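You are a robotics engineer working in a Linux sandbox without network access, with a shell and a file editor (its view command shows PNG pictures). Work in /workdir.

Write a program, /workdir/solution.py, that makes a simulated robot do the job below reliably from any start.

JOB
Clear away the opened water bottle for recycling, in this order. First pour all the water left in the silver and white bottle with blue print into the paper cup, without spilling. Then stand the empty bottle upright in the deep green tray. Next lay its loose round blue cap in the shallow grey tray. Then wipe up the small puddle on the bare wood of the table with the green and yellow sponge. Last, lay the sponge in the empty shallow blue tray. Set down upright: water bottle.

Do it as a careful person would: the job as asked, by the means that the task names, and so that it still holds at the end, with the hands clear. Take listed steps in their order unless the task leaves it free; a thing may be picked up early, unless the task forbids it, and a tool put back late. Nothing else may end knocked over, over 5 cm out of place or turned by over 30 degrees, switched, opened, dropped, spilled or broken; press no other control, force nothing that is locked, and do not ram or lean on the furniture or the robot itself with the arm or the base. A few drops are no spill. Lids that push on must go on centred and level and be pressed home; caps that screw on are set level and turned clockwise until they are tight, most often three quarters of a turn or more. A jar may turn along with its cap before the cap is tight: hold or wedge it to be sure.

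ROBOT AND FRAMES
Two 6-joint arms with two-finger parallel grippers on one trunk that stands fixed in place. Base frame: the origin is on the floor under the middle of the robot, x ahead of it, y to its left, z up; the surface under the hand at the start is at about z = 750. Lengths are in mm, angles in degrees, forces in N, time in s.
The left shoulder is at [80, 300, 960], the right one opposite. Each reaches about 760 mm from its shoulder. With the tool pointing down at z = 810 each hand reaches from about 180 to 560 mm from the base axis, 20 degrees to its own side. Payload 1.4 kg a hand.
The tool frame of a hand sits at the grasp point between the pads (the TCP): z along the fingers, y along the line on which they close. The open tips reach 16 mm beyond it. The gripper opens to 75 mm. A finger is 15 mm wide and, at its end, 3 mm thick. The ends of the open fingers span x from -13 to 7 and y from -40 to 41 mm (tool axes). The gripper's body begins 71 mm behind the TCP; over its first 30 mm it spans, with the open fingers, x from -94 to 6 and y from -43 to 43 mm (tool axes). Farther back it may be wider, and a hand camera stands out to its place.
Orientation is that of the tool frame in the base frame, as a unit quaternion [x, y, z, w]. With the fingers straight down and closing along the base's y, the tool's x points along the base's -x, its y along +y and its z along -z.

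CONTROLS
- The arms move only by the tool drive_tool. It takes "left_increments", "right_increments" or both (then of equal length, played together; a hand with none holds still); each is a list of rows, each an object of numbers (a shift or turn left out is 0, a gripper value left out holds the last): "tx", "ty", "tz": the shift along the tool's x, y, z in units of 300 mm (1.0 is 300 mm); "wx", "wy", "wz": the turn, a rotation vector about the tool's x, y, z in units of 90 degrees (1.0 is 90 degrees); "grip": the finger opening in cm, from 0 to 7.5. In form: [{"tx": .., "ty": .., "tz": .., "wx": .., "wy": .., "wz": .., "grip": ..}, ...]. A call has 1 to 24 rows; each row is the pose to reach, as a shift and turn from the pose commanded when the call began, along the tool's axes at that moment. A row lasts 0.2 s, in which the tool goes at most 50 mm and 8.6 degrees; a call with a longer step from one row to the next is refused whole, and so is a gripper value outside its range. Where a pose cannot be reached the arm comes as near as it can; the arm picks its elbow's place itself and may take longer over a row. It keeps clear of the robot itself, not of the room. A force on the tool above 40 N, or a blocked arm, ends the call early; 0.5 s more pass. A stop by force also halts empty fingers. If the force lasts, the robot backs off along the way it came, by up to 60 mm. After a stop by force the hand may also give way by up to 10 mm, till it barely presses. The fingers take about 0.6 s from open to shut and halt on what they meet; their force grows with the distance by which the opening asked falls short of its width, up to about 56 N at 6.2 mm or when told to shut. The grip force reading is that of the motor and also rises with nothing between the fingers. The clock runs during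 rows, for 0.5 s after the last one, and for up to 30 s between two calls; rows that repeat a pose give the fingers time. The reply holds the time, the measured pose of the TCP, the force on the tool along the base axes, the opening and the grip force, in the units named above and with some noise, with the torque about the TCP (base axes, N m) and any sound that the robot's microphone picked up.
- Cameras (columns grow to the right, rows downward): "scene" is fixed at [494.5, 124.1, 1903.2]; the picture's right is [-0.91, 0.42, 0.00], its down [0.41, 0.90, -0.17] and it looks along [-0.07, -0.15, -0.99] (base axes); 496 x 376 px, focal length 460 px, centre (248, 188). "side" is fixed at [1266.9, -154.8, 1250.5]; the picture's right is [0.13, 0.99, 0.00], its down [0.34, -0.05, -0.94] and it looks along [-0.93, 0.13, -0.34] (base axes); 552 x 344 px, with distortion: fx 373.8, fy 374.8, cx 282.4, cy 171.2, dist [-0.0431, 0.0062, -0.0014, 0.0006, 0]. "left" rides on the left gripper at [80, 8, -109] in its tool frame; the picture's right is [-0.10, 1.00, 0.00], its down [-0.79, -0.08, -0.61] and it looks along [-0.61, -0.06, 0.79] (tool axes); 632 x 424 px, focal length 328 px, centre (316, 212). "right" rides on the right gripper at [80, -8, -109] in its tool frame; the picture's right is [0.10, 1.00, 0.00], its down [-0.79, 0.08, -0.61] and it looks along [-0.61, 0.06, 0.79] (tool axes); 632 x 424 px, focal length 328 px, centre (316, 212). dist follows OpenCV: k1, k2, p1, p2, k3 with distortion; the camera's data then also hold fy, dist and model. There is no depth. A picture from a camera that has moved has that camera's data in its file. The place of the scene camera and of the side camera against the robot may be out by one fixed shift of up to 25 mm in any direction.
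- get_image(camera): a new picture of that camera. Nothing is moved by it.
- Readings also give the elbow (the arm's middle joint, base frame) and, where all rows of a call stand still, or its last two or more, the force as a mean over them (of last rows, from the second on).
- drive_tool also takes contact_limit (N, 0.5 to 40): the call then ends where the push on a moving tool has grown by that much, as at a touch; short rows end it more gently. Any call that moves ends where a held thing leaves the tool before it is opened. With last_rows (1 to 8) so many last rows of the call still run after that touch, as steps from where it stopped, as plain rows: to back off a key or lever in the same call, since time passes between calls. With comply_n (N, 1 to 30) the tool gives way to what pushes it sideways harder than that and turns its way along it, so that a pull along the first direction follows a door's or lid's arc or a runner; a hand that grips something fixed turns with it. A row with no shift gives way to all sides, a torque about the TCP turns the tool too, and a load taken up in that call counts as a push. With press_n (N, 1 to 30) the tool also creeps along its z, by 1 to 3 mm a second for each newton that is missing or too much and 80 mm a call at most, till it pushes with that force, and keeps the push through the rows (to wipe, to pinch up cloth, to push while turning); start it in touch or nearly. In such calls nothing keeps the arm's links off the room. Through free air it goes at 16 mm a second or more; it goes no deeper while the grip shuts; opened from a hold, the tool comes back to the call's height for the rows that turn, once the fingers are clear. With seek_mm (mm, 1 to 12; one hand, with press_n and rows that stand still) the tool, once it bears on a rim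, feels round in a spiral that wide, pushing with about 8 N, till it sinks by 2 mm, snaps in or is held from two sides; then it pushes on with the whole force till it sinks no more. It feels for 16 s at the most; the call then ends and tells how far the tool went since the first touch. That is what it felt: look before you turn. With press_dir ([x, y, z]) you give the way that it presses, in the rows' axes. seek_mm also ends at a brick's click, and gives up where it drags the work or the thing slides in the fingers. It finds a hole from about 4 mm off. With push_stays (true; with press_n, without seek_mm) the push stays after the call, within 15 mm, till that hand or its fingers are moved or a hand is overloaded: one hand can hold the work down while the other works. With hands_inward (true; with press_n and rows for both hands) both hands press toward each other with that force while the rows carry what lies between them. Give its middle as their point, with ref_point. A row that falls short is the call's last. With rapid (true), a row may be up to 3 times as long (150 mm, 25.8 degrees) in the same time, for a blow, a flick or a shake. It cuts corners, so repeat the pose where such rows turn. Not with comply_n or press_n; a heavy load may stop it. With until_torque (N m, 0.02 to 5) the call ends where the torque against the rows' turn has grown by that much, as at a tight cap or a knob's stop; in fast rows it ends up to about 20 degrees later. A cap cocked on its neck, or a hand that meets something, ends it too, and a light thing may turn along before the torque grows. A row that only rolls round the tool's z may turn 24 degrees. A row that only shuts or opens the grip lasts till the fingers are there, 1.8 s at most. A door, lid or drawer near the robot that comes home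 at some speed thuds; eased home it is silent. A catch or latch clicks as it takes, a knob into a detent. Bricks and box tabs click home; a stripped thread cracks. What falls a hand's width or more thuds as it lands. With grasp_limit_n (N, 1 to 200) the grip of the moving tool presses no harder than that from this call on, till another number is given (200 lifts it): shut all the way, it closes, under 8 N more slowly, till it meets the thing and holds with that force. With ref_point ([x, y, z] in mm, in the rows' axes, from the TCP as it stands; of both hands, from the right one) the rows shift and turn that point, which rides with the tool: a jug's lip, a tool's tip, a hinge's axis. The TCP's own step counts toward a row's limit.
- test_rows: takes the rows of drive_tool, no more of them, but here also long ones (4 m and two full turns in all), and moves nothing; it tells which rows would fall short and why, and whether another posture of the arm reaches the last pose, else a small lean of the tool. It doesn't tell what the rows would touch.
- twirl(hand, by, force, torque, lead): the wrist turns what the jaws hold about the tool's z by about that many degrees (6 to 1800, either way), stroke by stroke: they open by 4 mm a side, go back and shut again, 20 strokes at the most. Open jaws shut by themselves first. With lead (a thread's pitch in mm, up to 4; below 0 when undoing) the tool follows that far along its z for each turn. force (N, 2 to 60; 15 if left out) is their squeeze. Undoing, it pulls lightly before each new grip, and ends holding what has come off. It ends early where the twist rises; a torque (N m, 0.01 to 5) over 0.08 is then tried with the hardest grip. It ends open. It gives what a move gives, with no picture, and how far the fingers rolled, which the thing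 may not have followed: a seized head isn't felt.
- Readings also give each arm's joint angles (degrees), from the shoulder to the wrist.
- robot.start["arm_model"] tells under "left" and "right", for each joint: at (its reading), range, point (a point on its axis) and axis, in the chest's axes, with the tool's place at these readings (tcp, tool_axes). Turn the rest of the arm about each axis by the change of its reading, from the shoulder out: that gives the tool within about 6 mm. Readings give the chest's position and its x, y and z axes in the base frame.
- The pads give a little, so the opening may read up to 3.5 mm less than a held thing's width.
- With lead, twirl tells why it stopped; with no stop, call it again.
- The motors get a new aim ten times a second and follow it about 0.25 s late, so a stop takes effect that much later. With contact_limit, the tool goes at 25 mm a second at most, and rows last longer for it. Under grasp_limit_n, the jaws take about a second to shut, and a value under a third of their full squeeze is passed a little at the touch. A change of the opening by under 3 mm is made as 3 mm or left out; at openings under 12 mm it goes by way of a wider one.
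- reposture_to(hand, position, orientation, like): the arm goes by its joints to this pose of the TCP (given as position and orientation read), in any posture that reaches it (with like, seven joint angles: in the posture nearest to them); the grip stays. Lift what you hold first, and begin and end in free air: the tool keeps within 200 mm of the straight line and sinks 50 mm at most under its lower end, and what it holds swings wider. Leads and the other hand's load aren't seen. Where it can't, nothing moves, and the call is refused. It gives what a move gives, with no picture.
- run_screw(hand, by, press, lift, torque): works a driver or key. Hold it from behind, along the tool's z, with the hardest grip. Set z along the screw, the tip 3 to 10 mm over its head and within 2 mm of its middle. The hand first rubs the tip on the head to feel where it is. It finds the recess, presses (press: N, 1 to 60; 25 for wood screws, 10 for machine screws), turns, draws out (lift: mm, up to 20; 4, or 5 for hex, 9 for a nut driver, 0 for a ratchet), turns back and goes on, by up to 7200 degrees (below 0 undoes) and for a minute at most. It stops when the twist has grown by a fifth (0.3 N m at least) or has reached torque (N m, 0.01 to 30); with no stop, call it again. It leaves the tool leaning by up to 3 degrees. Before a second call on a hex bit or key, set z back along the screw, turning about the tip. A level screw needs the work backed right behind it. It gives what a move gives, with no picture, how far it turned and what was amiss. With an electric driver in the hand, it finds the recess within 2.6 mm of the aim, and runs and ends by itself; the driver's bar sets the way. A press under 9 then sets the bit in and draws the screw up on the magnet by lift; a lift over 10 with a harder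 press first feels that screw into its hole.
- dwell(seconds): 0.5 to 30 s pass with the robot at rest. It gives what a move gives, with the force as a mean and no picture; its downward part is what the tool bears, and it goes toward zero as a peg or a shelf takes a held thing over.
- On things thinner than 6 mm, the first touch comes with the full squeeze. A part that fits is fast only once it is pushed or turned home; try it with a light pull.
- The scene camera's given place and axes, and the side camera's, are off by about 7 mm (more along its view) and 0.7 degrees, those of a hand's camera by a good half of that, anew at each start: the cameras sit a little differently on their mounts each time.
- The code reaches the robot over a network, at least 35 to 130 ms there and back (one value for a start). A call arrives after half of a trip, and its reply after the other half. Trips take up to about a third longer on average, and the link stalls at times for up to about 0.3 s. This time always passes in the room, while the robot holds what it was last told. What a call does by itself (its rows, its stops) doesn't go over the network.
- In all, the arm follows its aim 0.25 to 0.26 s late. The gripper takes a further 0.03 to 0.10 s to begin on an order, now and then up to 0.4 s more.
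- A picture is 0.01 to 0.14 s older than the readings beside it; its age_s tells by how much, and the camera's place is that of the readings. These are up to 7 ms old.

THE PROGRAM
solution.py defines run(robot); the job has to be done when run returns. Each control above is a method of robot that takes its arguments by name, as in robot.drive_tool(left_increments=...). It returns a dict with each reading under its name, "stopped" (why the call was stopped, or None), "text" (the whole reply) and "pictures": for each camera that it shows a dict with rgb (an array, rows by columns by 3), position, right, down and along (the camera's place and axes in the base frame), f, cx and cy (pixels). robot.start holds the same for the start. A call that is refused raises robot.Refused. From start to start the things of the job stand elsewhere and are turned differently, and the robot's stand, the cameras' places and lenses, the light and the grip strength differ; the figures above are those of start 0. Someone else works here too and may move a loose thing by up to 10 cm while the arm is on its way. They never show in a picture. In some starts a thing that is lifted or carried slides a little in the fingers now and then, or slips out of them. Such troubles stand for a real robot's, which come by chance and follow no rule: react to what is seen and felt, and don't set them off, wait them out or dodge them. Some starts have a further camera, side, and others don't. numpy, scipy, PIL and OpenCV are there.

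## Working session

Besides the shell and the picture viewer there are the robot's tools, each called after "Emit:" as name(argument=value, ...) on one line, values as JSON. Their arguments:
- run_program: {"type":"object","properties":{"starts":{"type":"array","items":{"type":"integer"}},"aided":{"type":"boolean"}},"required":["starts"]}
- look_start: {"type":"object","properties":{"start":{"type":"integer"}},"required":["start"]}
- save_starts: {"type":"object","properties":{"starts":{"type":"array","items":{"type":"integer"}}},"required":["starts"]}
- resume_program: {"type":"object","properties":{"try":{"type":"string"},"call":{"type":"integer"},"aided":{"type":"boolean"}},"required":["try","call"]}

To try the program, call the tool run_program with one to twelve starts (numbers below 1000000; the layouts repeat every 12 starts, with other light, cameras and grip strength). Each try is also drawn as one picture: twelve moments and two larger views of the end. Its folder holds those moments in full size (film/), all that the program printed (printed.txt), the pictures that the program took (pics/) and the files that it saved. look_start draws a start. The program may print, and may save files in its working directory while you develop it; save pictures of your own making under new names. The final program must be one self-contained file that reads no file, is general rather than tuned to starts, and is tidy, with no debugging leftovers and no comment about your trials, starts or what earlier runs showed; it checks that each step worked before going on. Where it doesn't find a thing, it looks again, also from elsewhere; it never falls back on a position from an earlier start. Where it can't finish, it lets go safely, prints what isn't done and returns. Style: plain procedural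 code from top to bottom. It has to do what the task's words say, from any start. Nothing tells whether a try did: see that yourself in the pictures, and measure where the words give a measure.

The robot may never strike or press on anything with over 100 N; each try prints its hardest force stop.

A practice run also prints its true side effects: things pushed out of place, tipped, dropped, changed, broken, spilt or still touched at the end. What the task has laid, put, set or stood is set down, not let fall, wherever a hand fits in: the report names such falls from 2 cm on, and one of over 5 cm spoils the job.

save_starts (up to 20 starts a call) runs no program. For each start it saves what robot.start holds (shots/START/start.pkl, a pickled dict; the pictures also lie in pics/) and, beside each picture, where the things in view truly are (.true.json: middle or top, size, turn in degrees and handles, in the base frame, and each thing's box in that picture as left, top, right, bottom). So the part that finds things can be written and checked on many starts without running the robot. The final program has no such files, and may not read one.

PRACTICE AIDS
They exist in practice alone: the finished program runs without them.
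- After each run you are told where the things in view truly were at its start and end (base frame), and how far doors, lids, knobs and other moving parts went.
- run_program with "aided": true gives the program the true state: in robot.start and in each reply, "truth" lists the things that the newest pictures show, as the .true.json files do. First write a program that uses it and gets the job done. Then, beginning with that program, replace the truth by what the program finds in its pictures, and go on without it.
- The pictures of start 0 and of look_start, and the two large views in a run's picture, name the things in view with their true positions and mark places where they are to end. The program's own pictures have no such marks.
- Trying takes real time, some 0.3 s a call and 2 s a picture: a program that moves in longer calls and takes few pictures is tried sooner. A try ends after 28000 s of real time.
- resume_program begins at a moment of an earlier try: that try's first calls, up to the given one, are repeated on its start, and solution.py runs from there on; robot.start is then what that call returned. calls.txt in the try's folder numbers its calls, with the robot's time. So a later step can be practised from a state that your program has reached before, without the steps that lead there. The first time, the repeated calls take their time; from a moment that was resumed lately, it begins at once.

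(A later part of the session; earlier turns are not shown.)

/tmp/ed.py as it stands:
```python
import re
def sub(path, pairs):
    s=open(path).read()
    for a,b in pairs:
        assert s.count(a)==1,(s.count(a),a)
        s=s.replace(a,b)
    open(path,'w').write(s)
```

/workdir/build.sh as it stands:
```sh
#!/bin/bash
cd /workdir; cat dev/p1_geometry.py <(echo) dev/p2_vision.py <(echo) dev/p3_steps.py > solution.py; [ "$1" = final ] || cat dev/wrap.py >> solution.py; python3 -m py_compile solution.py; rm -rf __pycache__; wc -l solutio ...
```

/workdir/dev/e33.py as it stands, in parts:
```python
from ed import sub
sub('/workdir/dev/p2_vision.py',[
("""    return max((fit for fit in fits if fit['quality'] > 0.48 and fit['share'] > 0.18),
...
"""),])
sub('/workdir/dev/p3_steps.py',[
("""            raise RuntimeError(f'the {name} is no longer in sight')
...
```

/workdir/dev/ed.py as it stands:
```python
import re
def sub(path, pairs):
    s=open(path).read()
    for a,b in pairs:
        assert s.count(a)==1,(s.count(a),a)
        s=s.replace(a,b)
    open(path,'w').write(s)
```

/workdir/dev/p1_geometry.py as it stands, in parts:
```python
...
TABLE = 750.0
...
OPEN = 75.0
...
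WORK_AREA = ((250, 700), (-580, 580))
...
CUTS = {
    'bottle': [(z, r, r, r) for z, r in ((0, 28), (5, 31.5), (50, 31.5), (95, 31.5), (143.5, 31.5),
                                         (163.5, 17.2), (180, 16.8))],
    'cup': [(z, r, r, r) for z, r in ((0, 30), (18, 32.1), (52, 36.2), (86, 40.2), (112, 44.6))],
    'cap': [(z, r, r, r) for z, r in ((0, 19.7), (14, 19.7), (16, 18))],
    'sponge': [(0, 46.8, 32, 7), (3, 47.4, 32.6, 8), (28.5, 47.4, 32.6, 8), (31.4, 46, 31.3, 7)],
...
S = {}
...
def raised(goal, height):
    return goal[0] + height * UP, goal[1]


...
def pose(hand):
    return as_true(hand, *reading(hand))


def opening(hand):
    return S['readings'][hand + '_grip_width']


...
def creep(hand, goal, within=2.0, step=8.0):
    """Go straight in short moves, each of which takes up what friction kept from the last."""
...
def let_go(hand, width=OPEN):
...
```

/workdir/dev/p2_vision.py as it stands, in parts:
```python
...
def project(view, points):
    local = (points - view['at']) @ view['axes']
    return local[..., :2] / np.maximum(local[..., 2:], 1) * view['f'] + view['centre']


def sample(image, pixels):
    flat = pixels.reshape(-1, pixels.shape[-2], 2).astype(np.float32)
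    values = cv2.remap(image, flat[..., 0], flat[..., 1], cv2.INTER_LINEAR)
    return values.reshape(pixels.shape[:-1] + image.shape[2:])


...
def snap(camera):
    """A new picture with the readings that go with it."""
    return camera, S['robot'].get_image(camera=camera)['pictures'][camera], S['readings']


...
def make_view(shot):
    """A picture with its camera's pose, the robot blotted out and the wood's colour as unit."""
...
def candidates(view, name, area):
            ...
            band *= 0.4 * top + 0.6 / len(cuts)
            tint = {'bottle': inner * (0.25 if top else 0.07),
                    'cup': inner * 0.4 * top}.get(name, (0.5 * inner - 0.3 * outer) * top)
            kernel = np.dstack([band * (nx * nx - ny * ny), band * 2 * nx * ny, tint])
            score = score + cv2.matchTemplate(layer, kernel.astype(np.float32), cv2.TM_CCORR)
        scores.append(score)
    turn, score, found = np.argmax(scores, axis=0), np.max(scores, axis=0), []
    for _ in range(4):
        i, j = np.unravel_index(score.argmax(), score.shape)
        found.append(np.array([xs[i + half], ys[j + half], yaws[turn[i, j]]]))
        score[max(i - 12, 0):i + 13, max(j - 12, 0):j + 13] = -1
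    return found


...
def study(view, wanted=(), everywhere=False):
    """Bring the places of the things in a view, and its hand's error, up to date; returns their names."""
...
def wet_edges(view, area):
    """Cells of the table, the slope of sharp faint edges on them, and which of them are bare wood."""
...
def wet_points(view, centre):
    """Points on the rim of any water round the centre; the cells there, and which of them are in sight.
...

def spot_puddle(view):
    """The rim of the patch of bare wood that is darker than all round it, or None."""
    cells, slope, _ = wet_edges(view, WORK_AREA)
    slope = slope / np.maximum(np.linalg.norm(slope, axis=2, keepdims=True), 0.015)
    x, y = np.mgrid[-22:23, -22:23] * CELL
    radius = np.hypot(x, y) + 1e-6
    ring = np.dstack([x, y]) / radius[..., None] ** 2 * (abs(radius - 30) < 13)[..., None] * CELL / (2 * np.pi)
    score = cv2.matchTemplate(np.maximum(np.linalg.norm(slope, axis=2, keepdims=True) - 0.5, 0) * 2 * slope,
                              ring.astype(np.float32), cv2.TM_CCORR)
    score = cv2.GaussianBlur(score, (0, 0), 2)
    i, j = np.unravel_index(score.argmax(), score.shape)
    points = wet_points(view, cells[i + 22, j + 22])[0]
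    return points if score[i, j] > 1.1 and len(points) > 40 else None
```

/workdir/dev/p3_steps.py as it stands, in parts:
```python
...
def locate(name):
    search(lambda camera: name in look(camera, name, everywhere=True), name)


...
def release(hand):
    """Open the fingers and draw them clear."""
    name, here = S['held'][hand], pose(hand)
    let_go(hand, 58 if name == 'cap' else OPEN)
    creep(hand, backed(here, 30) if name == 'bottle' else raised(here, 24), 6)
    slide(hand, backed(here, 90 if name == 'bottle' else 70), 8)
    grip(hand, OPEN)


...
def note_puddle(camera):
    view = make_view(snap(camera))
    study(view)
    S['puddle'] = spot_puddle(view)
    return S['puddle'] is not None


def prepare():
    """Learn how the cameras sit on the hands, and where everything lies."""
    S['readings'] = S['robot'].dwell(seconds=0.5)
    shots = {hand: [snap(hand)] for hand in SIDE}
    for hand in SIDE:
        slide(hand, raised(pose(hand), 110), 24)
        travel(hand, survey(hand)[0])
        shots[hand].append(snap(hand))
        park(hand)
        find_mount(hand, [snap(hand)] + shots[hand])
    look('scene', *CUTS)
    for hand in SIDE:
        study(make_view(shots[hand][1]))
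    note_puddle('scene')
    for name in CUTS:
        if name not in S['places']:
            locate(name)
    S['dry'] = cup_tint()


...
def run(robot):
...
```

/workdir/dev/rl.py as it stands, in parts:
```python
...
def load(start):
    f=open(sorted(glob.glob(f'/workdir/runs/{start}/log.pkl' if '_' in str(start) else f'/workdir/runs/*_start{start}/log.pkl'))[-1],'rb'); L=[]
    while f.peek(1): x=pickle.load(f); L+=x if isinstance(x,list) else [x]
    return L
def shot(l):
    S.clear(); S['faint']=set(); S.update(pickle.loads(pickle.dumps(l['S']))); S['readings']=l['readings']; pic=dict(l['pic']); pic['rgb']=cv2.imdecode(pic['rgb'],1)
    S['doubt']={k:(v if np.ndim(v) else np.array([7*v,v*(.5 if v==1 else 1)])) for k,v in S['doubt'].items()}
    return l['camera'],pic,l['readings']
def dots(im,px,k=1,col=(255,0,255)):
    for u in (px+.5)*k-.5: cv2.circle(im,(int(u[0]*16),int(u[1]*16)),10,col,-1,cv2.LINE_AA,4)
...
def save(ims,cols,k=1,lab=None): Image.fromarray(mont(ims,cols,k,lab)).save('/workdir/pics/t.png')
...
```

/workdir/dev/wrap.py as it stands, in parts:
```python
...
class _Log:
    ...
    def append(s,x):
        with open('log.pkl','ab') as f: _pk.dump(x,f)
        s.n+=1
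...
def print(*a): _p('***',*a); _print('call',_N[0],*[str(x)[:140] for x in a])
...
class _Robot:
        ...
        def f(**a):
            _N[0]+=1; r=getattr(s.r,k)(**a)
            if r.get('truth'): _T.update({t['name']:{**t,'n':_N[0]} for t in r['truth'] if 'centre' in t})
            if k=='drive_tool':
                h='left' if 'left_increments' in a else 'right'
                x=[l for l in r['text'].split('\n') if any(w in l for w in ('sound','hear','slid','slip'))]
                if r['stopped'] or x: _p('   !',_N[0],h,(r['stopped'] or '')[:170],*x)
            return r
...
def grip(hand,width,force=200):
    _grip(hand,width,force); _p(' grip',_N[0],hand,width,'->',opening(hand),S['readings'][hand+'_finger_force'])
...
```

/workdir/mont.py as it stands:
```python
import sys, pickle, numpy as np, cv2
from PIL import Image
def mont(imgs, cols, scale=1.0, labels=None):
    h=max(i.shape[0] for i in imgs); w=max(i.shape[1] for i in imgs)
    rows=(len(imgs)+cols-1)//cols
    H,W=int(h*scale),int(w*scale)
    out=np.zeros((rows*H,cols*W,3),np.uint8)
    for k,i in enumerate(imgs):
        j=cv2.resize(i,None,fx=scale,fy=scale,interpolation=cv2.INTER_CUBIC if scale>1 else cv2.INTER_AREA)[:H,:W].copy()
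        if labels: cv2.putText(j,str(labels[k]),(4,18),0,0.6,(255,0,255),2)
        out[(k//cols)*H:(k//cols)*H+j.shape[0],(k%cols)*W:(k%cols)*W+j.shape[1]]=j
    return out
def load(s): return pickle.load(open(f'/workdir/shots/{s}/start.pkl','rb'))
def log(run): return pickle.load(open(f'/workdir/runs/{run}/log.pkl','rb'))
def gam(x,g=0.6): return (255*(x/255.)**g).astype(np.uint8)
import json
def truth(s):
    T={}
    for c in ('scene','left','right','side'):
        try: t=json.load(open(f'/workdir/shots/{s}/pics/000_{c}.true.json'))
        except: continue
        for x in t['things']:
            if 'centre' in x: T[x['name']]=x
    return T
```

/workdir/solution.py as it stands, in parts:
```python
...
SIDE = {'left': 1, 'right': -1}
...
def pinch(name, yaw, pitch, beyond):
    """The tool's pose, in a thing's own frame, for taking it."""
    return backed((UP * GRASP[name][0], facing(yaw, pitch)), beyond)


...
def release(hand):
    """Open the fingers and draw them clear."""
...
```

View /workdir/pics/t.png

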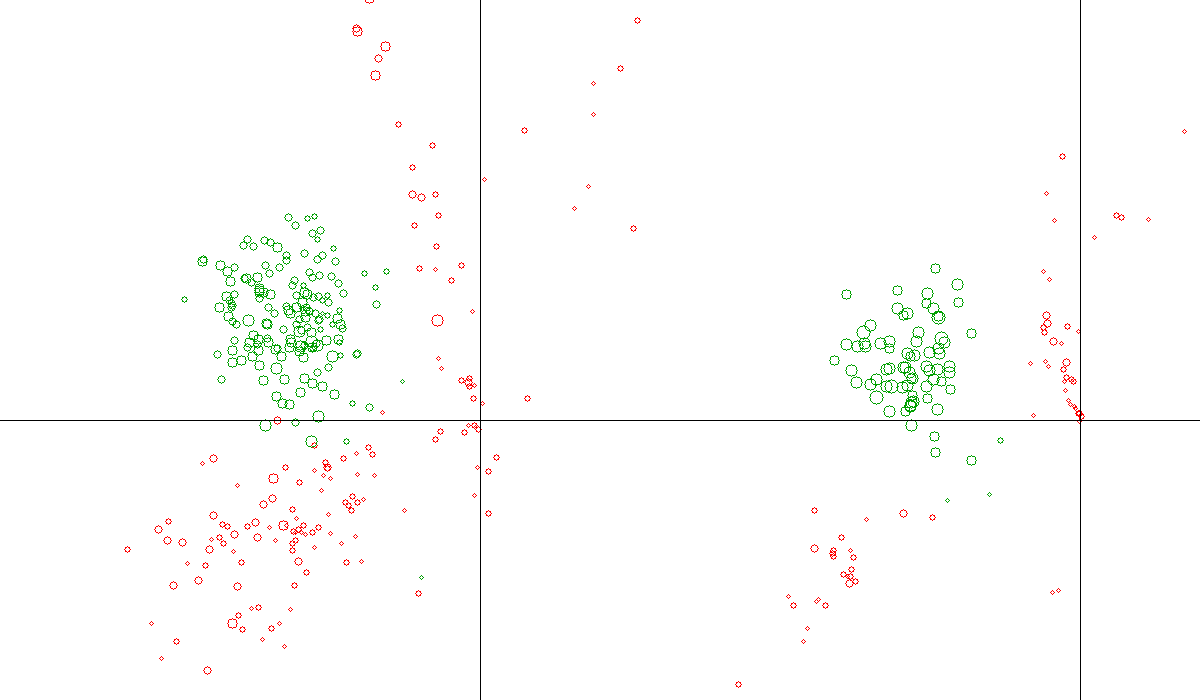

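```bash
cd /workdir && cat > dev/tw8.py <<'E'
import pickle,numpy as np
R=pickle.load(open('/tmp/tw7.pkl','rb'))
for tl,sc,si in ((.98,.8,.8),(.985,.8,.8),(.99,.8,.8),(.98,.6,.8),(.98,.8,.5)):
    ok=lambda r:r['score']>sc and .72<r['dark']<.94 and tl<r['tint']<1.09 and r['si']>si and r['so']>.3 and r['n']>40 and r['ot']<1.09
    print(tl,sc,si,'false pass',[(r['run'][-3:],r['nm'],round(float(r['score']),1),round(float(r['tint']),3),round(float(r['sp']),2),r['n']) for r in R if not r['true'] and ok(r)])
    for nms in (('sc','s0'),('tray',),('cap','w','sv','lb')):
        T=[r for r in R if r['true'] and r['nm'] in nms]; print('   ',nms,sum(map(ok,T)),len(T),[(r['run'][-3:],round(float(r['score']),1),round(float(r['tint']),2),round(float(r['si']),1)) for r in T if not ok(r)][:5])
E
./py dev/tw8.py
```

```text
0.98 0.8 0.8 false pass []
    ('sc', 's0') 72 75 [('306', 0.6, 0.97, 1.0), ('310', 0.8, 0.99, 1.0), ('404', 0.6, 0.97, 1.0)]
    ('tray',) 37 38 [('308', 1.1, 1.05, 0.7)]
    ('cap', 'w', 'sv', 'lb') 90 130 [('121', 1.1, 1.03, 0.4), ('121', 0.6, 1.01, 0.1), ('123', 0.6, 0.94, 1.0), ('123', 1.0, 1.03, 0.5), ('123', 0.7, 1.01, 0.9)]
0.985 0.8 0.8 false pass []
    ('sc', 's0') 72 75 [('306', 0.6, 0.97, 1.0), ('310', 0.8, 0.99, 1.0), ('404', 0.6, 0.97, 1.0)]
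    ('tray',) 37 38 [('308', 1.1, 1.05, 0.7)]
    ('cap', 'w', 'sv', 'lb') 90 130 [('121', 1.1, 1.03, 0.4), ('121', 0.6, 1.01, 0.1), ('123', 0.6, 0.94, 1.0), ('123', 1.0, 1.03, 0.5), ('123', 0.7, 1.01, 0.9)]
0.99 0.8 0.8 false pass []
    ('sc', 's0') 70 75 [('204', 1.5, 0.99, 1.0), ('306', 0.6, 0.97, 1.0), ('310', 0.8, 0.99, 1.0), ('402', 1.3, 0.99, 1.0), ('404', 0.6, 0.97, 1.0)]
    ('tray',) 37 38 [('308', 1.1, 1.05, 0.7)]
    ('cap', 'w', 'sv', 'lb') 90 130 [('121', 1.1, 1.03, 0.4), ('121', 0.6, 1.01, 0.1), ('123', 0.6, 0.94, 1.0), ('123', 1.0, 1.03, 0.5), ('123', 0.7, 1.01, 0.9)]
0.98 0.6 0.8 false pass [('209', 'cap', 0.7, 0.988, 0.07, 66)]
    ('sc', 's0') 73 75 [('306', 0.6, 0.97, 1.0), ('404', 0.6, 0.97, 1.0)]
    ('tray',) 37 38 [('308', 1.1, 1.05, 0.7)]
    ('cap', 'w', 'sv', 'lb') 92 130 [('121', 1.1, 1.03, 0.4), ('121', 0.6, 1.01, 0.1), ('123', 0.6, 0.94, 1.0), ('123', 1.0, 1.03, 0.5), ('123', 0.7, 1.01, 0.9)]
0.98 0.8 0.5 false pass []
    ('sc', 's0') 72 75 [('306', 0.6, 0.97, 1.0), ('310', 0.8, 0.99, 1.0), ('404', 0.6, 0.97, 1.0)]
    ('tray',) 38 38 []
    ('cap', 'w', 'sv', 'lb') 104 130 [('121', 1.1, 1.03, 0.4), ('121', 0.6, 1.01, 0.1), ('123', 0.6, 0.94, 1.0), ('123', 1.0, 1.03, 0.5), ('123', 0.7, 1.01, 0.9)]
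```

```bash
cd /workdir && ./py - <<'E'
from ed import sub
sub('dev/p2_vision.py',[('''def spot_puddle(view):
    """The rim of the patch of bare wood that is darker than all round it, or None."""
    cells, slope, _ = wet_edges(view, WORK_AREA)
''','''def looks_wet(view, cells, bare, centre):
    """Whether a patch is darker than the wood round it but, unlike a shadow, hardly warmer in colour."""
    distance = np.linalg.norm(cells - centre, axis=2)
    inner, outer = distance < 20, abs(distance - 47) < 5
    if bare[inner].mean() < 0.5 or bare[outer].mean() < 0.3:
        return False
    flat = sample(view['image'], project(view, np.insert(cells, 2, TABLE, axis=2)))
    red, _, blue = np.median(flat[inner & bare], axis=0) / np.median(flat[outer & bare], axis=0)
    return 0.72 < red < 0.94 and 0.98 < blue / red < 1.09


def spot_puddle(view):
    """The rim of a roundish patch of wet wood, or None."""
    cells, slope, bare = wet_edges(view, WORK_AREA)
'''),('''    i, j = np.unravel_index(score.argmax(), score.shape)
    points = wet_points(view, cells[i + 22, j + 22])[0]
    return points if score[i, j] > 1.1 and len(points) > 40 else None
''','''    while score.max() > 0.8:
        i, j = np.unravel_index(score.argmax(), score.shape)
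        centre = cells[i + 22, j + 22]
        points = wet_points(view, centre)[0]
        if len(points) > 40 and looks_wet(view, cells, bare, centre):
            return points
        score[max(i - 22, 0):i + 23, max(j - 22, 0):j + 23] = 0
    return None
''')])
sub('dev/p3_steps.py',[('''    """Open the fingers and draw them clear."""
    name, here = S['held'][hand], pose(hand)
    let_go(hand, 58 if name == 'cap' else OPEN)
''','''    """Open the fingers and draw them clear; if they jam between a tray's walls, open them higher up."""
    name, here = S['held'][hand], pose(hand)
    width = 58 if name == 'cap' else OPEN
    let_go(hand, width)
    for rise in (5, 10, 15):
        if opening(hand) < width - 2:
            grip(hand, opening(hand) - 6)
            creep(hand, raised(here, rise))
            grip(hand, width)
'''),('''    note_puddle('scene')
    for name in CUTS:
        if name not in S['places']:
            locate(name)
''','''    for name in CUTS:
        if name not in S['places']:
            locate(name)
    note_puddle('scene')
''')])
E
cat > dev/tw9.py <<'E'
from rl import *
from multiprocessing import Pool
def one(run):
    try: L=load(run)
    except Exception: return ''
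    if not any('see_water' in l['who'] for l in L): return ''
    def pick(f): return next((l for l in L if f(l)),None)
    o=run[-3:]
    for nm,l in (('sc',pick(lambda l:l['who']=='wipe/fetch/find' and l['camera']=='scene')),('end',pick(lambda l:l['who'].startswith('confirm') and l['camera']=='scene')),
              ('tray',pick(lambda l:l['who']=='lay_cap/find' and l['camera']=='right')),('after',pick(lambda l:l['who']=='lay_sponge/find' and l['camera']=='right'))):
        if l is None: continue
        v=make_view(shot(l)); study(v); p=spot_puddle(v)
        o+=f' {nm} '+('-' if p is None else '%d,%d'%tuple(p.mean(axis=0)))
    return o
runs=[r.split('/')[-1] for r in sorted(glob.glob('/workdir/runs/01[246]_*'))]
with Pool(2) as p: r=p.map(one,runs)
for a,b in zip(r[::2],r[1::2]): print(a.ljust(52),b)
E
./py dev/tw9.py; cat dev/resume.py | head -30; sed -n 272,276p runs/015_start402/calls.txt
```

```text
200 sc 573,-79 end - tray 572,-71 after -            201 sc 503,-123 end - tray 504,-122 after -
202 sc 565,-62 end - tray 569,-54 after 428,147      203 sc 501,-85 end - tray 501,-84 after -
204 sc 548,-170 end - tray 546,-167 after -          205 sc 531,-72 end - tray 532,-73 after -
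206 sc 479,-141 end - tray 487,-122 after -          207 sc 552,-170 end - tray 554,-162 after -
208 sc 549,-96 end - tray 565,-100 after -           209 sc 553,-122 end - tray 553,-109 after -
210 sc 532,-171 end - tray 549,-184 after -          211 sc 508,-114 tray 504,-113
300 sc 591,-177 end - tray 596,-155 after -          301 sc 535,-41 end - tray 533,-24 after -
302 sc 468,-125 end - tray 480,-117 after -          303 sc 567,-196 end - tray 565,-196 after -
304 sc 510,-76 end - tray 512,-85 after -            305 sc 535,-142 end - tray 529,-124 after -
306 sc 538,-145 end - tray 543,-143 after -          307 sc 487,-132 end - tray 486,-126 after -
308 sc 522,-76 end - tray 527,-93 after -            309 sc 514,-117 end - tray 512,-115 after -
310 sc 557,-68 end - tray 560,-70 after -            311 sc 507,-59 end - tray 505,-62 after -
402 sc 529,-159 end - tray 532,-160 after -          404 sc - tray 549,-97
405 sc 469,-81 end - tray 475,-90 after -            410 sc 476,-140 end - tray 481,-139 after -
from rl import *
import base64,os
L=load(sys.argv[1]); l=L[int(sys.argv[2])]; os.system('/workdir/build.sh')
open('/workdir/solution.py','a').write(f"\n_RESUME=({base64.b64encode(pickle.dumps(l['S']))!r},{sys.argv[3]!r})\n"); print('call',l['n'],l['who'])
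272 318.9 s drive_tool
273 319.7 s drive_tool
274 325.5 s drive_tool
275 326.4 s drive_tool
276 327.2 s drive_tool
```

```bash
cd /workdir && cat > dev/tw10.py <<'E'
from rl import *
L=load('012_start202'); l=next(l for l in L if l['who']=='lay_sponge/find' and l['camera']=='right'); sh=shot(l); v=make_view(sh); study(v); p=spot_puddle(v)
im=sh[1]['rgb'].copy(); dots(im,project(v,np.c_[p,np.full(len(p),TABLE)])); ims=[im]; print(len(p))
L=load('016_start404'); lab=['202']
for i in (10,11,12,13,14):
    sh=shot(L[i]); S['places']=dict(L[20]['S']['places']); v=make_view(sh); study(v); p=spot_puddle(v); im=sh[1]['rgb'].copy()
    if p is not None: dots(im,project(v,np.c_[p,np.full(len(p),TABLE)]))
    ims.append(im); lab.append(f'404:{i} {sh[0]}')
save(ims,3,.66,lab)
E
rm -f pics/t.png; ./py dev/tw10.py
```

```text
187
```

View /workdir/pics/t.png

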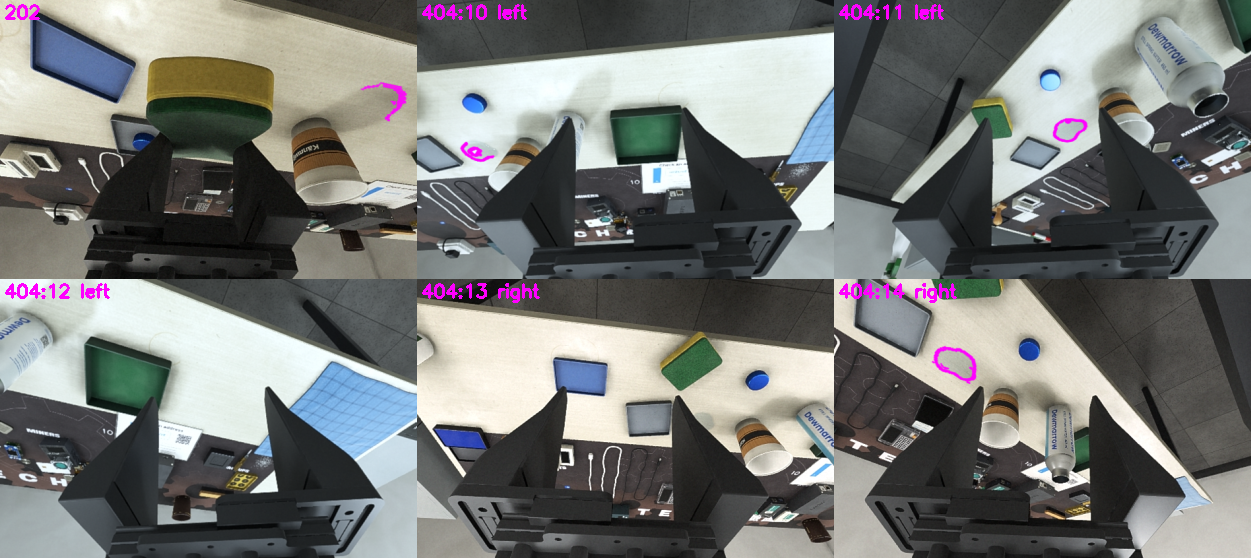

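```bash
cd /workdir && cat > dev/tw11.py <<'E'
from rl import *
from multiprocessing import Pool
from collections import Counter
_lw=looks_wet; G={}
def looks_wet(view,cells,bare,centre):
    r=_lw(view,cells,bare,centre)
    if r:
        pts=wet_points(view,centre)[0]
        sector=lambda p:(np.arctan2(*(p-centre).T[::-1])*6/np.pi//1%12).astype(int)
        ring=abs(np.linalg.norm(cells-centre,axis=2)-32)<12
        hidden=set(sector(cells[ring&~bare])); have=set(sector(pts[np.linalg.norm(pts-centre,axis=1)>18]))
        G['r']=(12-len(hidden|have),len(have))
    return r
def one(run):
    try: L=load(run)
    except Exception: return []
    if not any('see_water' in l['who'] for l in L): return []
    def pick(f): return next((l for l in L if f(l)),None)
    o=[]
    for nm,l in (('sc',pick(lambda l:l['who']=='wipe/fetch/find' and l['camera']=='scene')),('s0',pick(lambda l:l['who']=='pour/fetch/find' and l['camera']=='scene')),
              ('tray',pick(lambda l:l['who']=='lay_cap/find' and l['camera']=='right')),('cap',pick(lambda l:l['who']=='lay_cap/fetch/find' and l['camera']=='right')),('after',pick(lambda l:l['who']=='lay_sponge/find' and l['camera']=='right'))):
        if l is None: continue
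        v=make_view(shot(l)); study(v); p=spot_puddle(v)
        if p is not None: o.append((nm,)+G['r'])
    return o
runs=[r.split('/')[-1] for r in sorted(glob.glob('/workdir/runs/01[1246]_*'))]
with Pool(2) as p: r=sum(p.map(one,runs),[])
for nm in ('sc','s0','tray','cap','after'): print(nm,sorted(Counter(x[1:] for x in r if x[0]==nm).items()))
E
./py dev/tw11.py
```

```text
multiprocessing.pool.RemoteTraceback: 
"""
Traceback (most recent call last):
  File "/workdir/dev/tw11.py", line 24, in one
    if p is not None: o.append((nm,)+G['r'])
                                     ~^^^^^
KeyError: 'r'
"""

The above exception was the direct cause of the following exception:

Traceback (most recent call last):
  File "/workdir/dev/tw11.py", line 27, in <module>
    with Pool(2) as p: r=sum(p.map(one,runs),[])
                             ~~~~~^^^^^^^^^^
KeyError: 'r'
```

```bash
cd /workdir && sed -i 's/^def one(run):/import rl; rl.looks_wet=looks_wet\ndef one(run):/' dev/tw11.py && ./py dev/tw11.py
```

```text
sc [((0, 10), 1), ((0, 11), 4), ((0, 12), 31), ((1, 11), 1)]
s0 [((0, 11), 4), ((0, 12), 27), ((1, 9), 1), ((1, 11), 2), ((2, 10), 1)]
tray [((0, 9), 1), ((0, 10), 2), ((0, 11), 1), ((0, 12), 31), ((1, 10), 1), ((1, 11), 2)]
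cap [((0, 7), 1), ((0, 11), 11), ((0, 12), 23), ((5, 7), 1)]
after [((4, 8), 1)]
```

```bash
cd /workdir && ./py - <<'E'
from ed import sub
s=open('dev/p2_vision.py').read()
a=s.index('def looks_wet'); b=s.index('def spot_puddle')
s=s[:a]+'''def looks_wet(view, centre):
    """Whether a patch is darker than the wood and, unlike a shadow, no warmer and sharp all round."""
    rim, cells, bare = wet_points(view, centre)
    distance = np.linalg.norm(cells - centre, axis=2)
    inner, outer = distance < 20, abs(distance - 47) < 5
    x, y = (np.vstack([rim, cells[~bare & (abs(distance - 32) < 12)]]) - centre).T
    sectors = set(np.degrees(np.arctan2(y, x))[np.hypot(x, y) > 18] // 30 % 12)
    if len(rim) < 60 or len(sectors) < 10 or bare[inner].mean() < 0.5 or bare[outer].mean() < 0.3:
        return False
    flat = sample(view['image'], project(view, np.insert(cells, 2, TABLE, axis=2)))
    red, _, blue = np.median(flat[inner & bare], axis=0) / np.median(flat[outer & bare], axis=0)
    return 0.72 < red < 0.94 and 0.98 < blue / red < 1.09


'''+s[b:]
open('dev/p2_vision.py','w').write(s)
sub('dev/p2_vision.py',[('''    cells, slope, bare = wet_edges(view, WORK_AREA)
''','''    cells, slope, _ = wet_edges(view, WORK_AREA)
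'''),('''        centre = cells[i + 22, j + 22]
        points = wet_points(view, centre)[0]
        if len(points) > 40 and looks_wet(view, cells, bare, centre):
            return points
''','''        if looks_wet(view, cells[i + 22, j + 22]):
            return wet_points(view, cells[i + 22, j + 22])[0]
''')])
E
./py dev/tw9.py | tr -s ' ' | cut -c1-110
./build.sh final; cat >> solution.py <<'E'

def run(robot):
    S.update(robot=robot, readings=robot.start, chest=np.array(robot.start['chest position']), places={}, shift=dict.fromkeys(SIDE, np.zeros(3)), tilt=dict.fromkeys(SIDE, np.zeros(3)))
    S.update(held={'left':None,'right':'sponge'}, hold={'right':pinch('sponge',0,56,9)})
    global grip
    g=grip
    def grip(h,w,f=200):
        g(h,w,f); print('grip',w,opening(h),S['readings']['right_finger_force'],pose(h)[0].round(1)); snap('right')
    release('right'); snap('scene')
E
```

```text
200 sc 573,-79 end - tray 572,-71 after - 201 sc 503,-123 end - tray 504,-122 after -
202 sc 565,-62 end - tray 569,-54 after - 203 sc 501,-85 end - tray 501,-84 after -
204 sc 548,-170 end - tray 546,-167 after - 205 sc 531,-72 end - tray 532,-73 after -
206 sc 479,-141 end - tray 487,-122 after - 207 sc 552,-170 end - tray 554,-162 after -
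208 sc 549,-96 end - tray 565,-100 after - 209 sc 553,-122 end - tray 553,-109 after -
210 sc 532,-171 end - tray 549,-184 after - 211 sc 508,-114 tray 504,-113
300 sc 591,-177 end - tray 596,-155 after - 301 sc 535,-41 end - tray 533,-24 after -
302 sc 468,-125 end - tray 480,-117 after - 303 sc 567,-196 end - tray 565,-196 after -
304 sc 510,-76 end - tray 512,-85 after - 305 sc 535,-142 end - tray 529,-124 after -
306 sc 538,-145 end - tray 543,-143 after - 307 sc 487,-132 end - tray 486,-126 after -
308 sc 522,-76 end - tray 527,-93 after - 309 sc 514,-117 end - tray 512,-115 after -
310 sc 557,-68 end - tray 560,-70 after - 311 sc 507,-59 end - tray 505,-62 after -
402 sc 529,-159 end - tray 532,-160 after - 404 sc - tray 549,-97
405 sc 469,-81 end - tray 475,-90 after - 410 sc 476,-140 end - tray 481,-139 after -
1429 solution.py
```

Emit:
resume_program(try="015_start402", call=273)

```text
start 402: the program ran to its end; ended at 336 s after 15 calls; force stops 0; side effects: none; picture: runs/017_start402/film.png
truly, at the start (base frame, mm): water can middle [449.0, 90.0, 840.0], turned 64.0 degrees; paper cup middle [599.0, 23.0, 806.0], turned -50.0 degrees; green dice tray top [456.0, 302.0, 752.0], turned -177.0 degrees; water can cap middle [410.0, -100.0, 758.0], turned -90.0 degrees; grey plate tray top [594.0, -363.0, 752.0], turned 100.0 degrees; sponge middle [445.0, -260.0, 766.0]; blue card tray top [446.0, -433.0, 752.0], turned -144.0 degrees; green dice tray middle [456.0, 302.0, 764.0], turned 93.0 degrees; blue card tray middle [446.0, -433.0, 755.0], turned 127.0 degrees; grey plate tray middle [594.0, -363.0, 756.0], turned 10.0 degrees; laminated guide board middle [707.0, 330.0, 752.0], turned 180.0 degrees; round power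 plug middle [710.0, -235.0, 755.0], turned 90.0 degrees; white charging plug middle [711.0, -435.0, 754.0], turned 90.0 degrees; black touchscreen wallet middle [716.0, -137.0, 756.0], turned -169.0 degrees; chip card reader middle [700.0, -516.0, 771.0], turned -180.0 degrees; orange opening pick middle [727.0, -104.0, 751.0], turned 176.0 degrees
truly, at the end (base frame, mm): water can middle [459.0, 294.0, 842.0], turned 104.0 degrees; paper cup middle [599.0, 23.0, 806.0], turned -50.0 degrees; green dice tray top [456.0, 302.0, 752.0], turned -177.0 degrees; water can cap middle [594.0, -363.0, 760.0], turned -129.0 degrees; grey plate tray top [594.0, -363.0, 752.0], turned 100.0 degrees; sponge middle [446.0, -429.0, 768.0]; blue card tray top [445.0, -429.0, 752.0], turned -144.0 degrees; blue card tray middle [445.0, -429.0, 755.0], turned 126.0 degrees; grey plate tray middle [594.0, -363.0, 756.0], turned 10.0 degrees; chip card reader middle [700.0, -516.0, 771.0], turned -180.0 degrees; rubber stamp middle [660.0, -630.0, 790.0], turned -90.0 degrees; white charging plug middle [711.0, -435.0, 754.0], turned 90.0 degrees; spray bottle trigger middle [410.0, -738.0, 975.0], turned to -0.0 degrees (shut 0.0, open 20.0); spray bottle middle [410.0, -775.0, 885.0], turned -90.0 degrees; round power plug middle [710.0, -235.0, 755.0], turned 90.0 degrees; ink pad middle [663.0, -765.0, 759.0], turned -90.0 degrees
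truly, parts that move: spray bottle trigger turns from 0 (shut) to 20 (open) degrees: -0 at the start, -0 to -0 on the way, -0 at the end; cased miner fan turns from 0 (shut) to 360 (open) degrees: 0 at the start, 0 to 0 on the way, 0 at the end; centre punch tip slides from 0 (shut) to 12 (open) mm: -0 at the start, -0 to -0 on the way, -0 at the end
grip 75.0 67.1 0.1 [ 441.3 -433.1  772.4]
grip 61.099999999999994 60.5 2.2 [ 441.4 -432.7  772.4]
grip 75.0 74.9 0.1 [ 441.9 -432.   778.4]
grip 75.0 74.9 0.1 [ 413.3 -456.7  833.6]
```

```bash
cd /workdir && ./build.sh
```

```text
1501 solution.py
```

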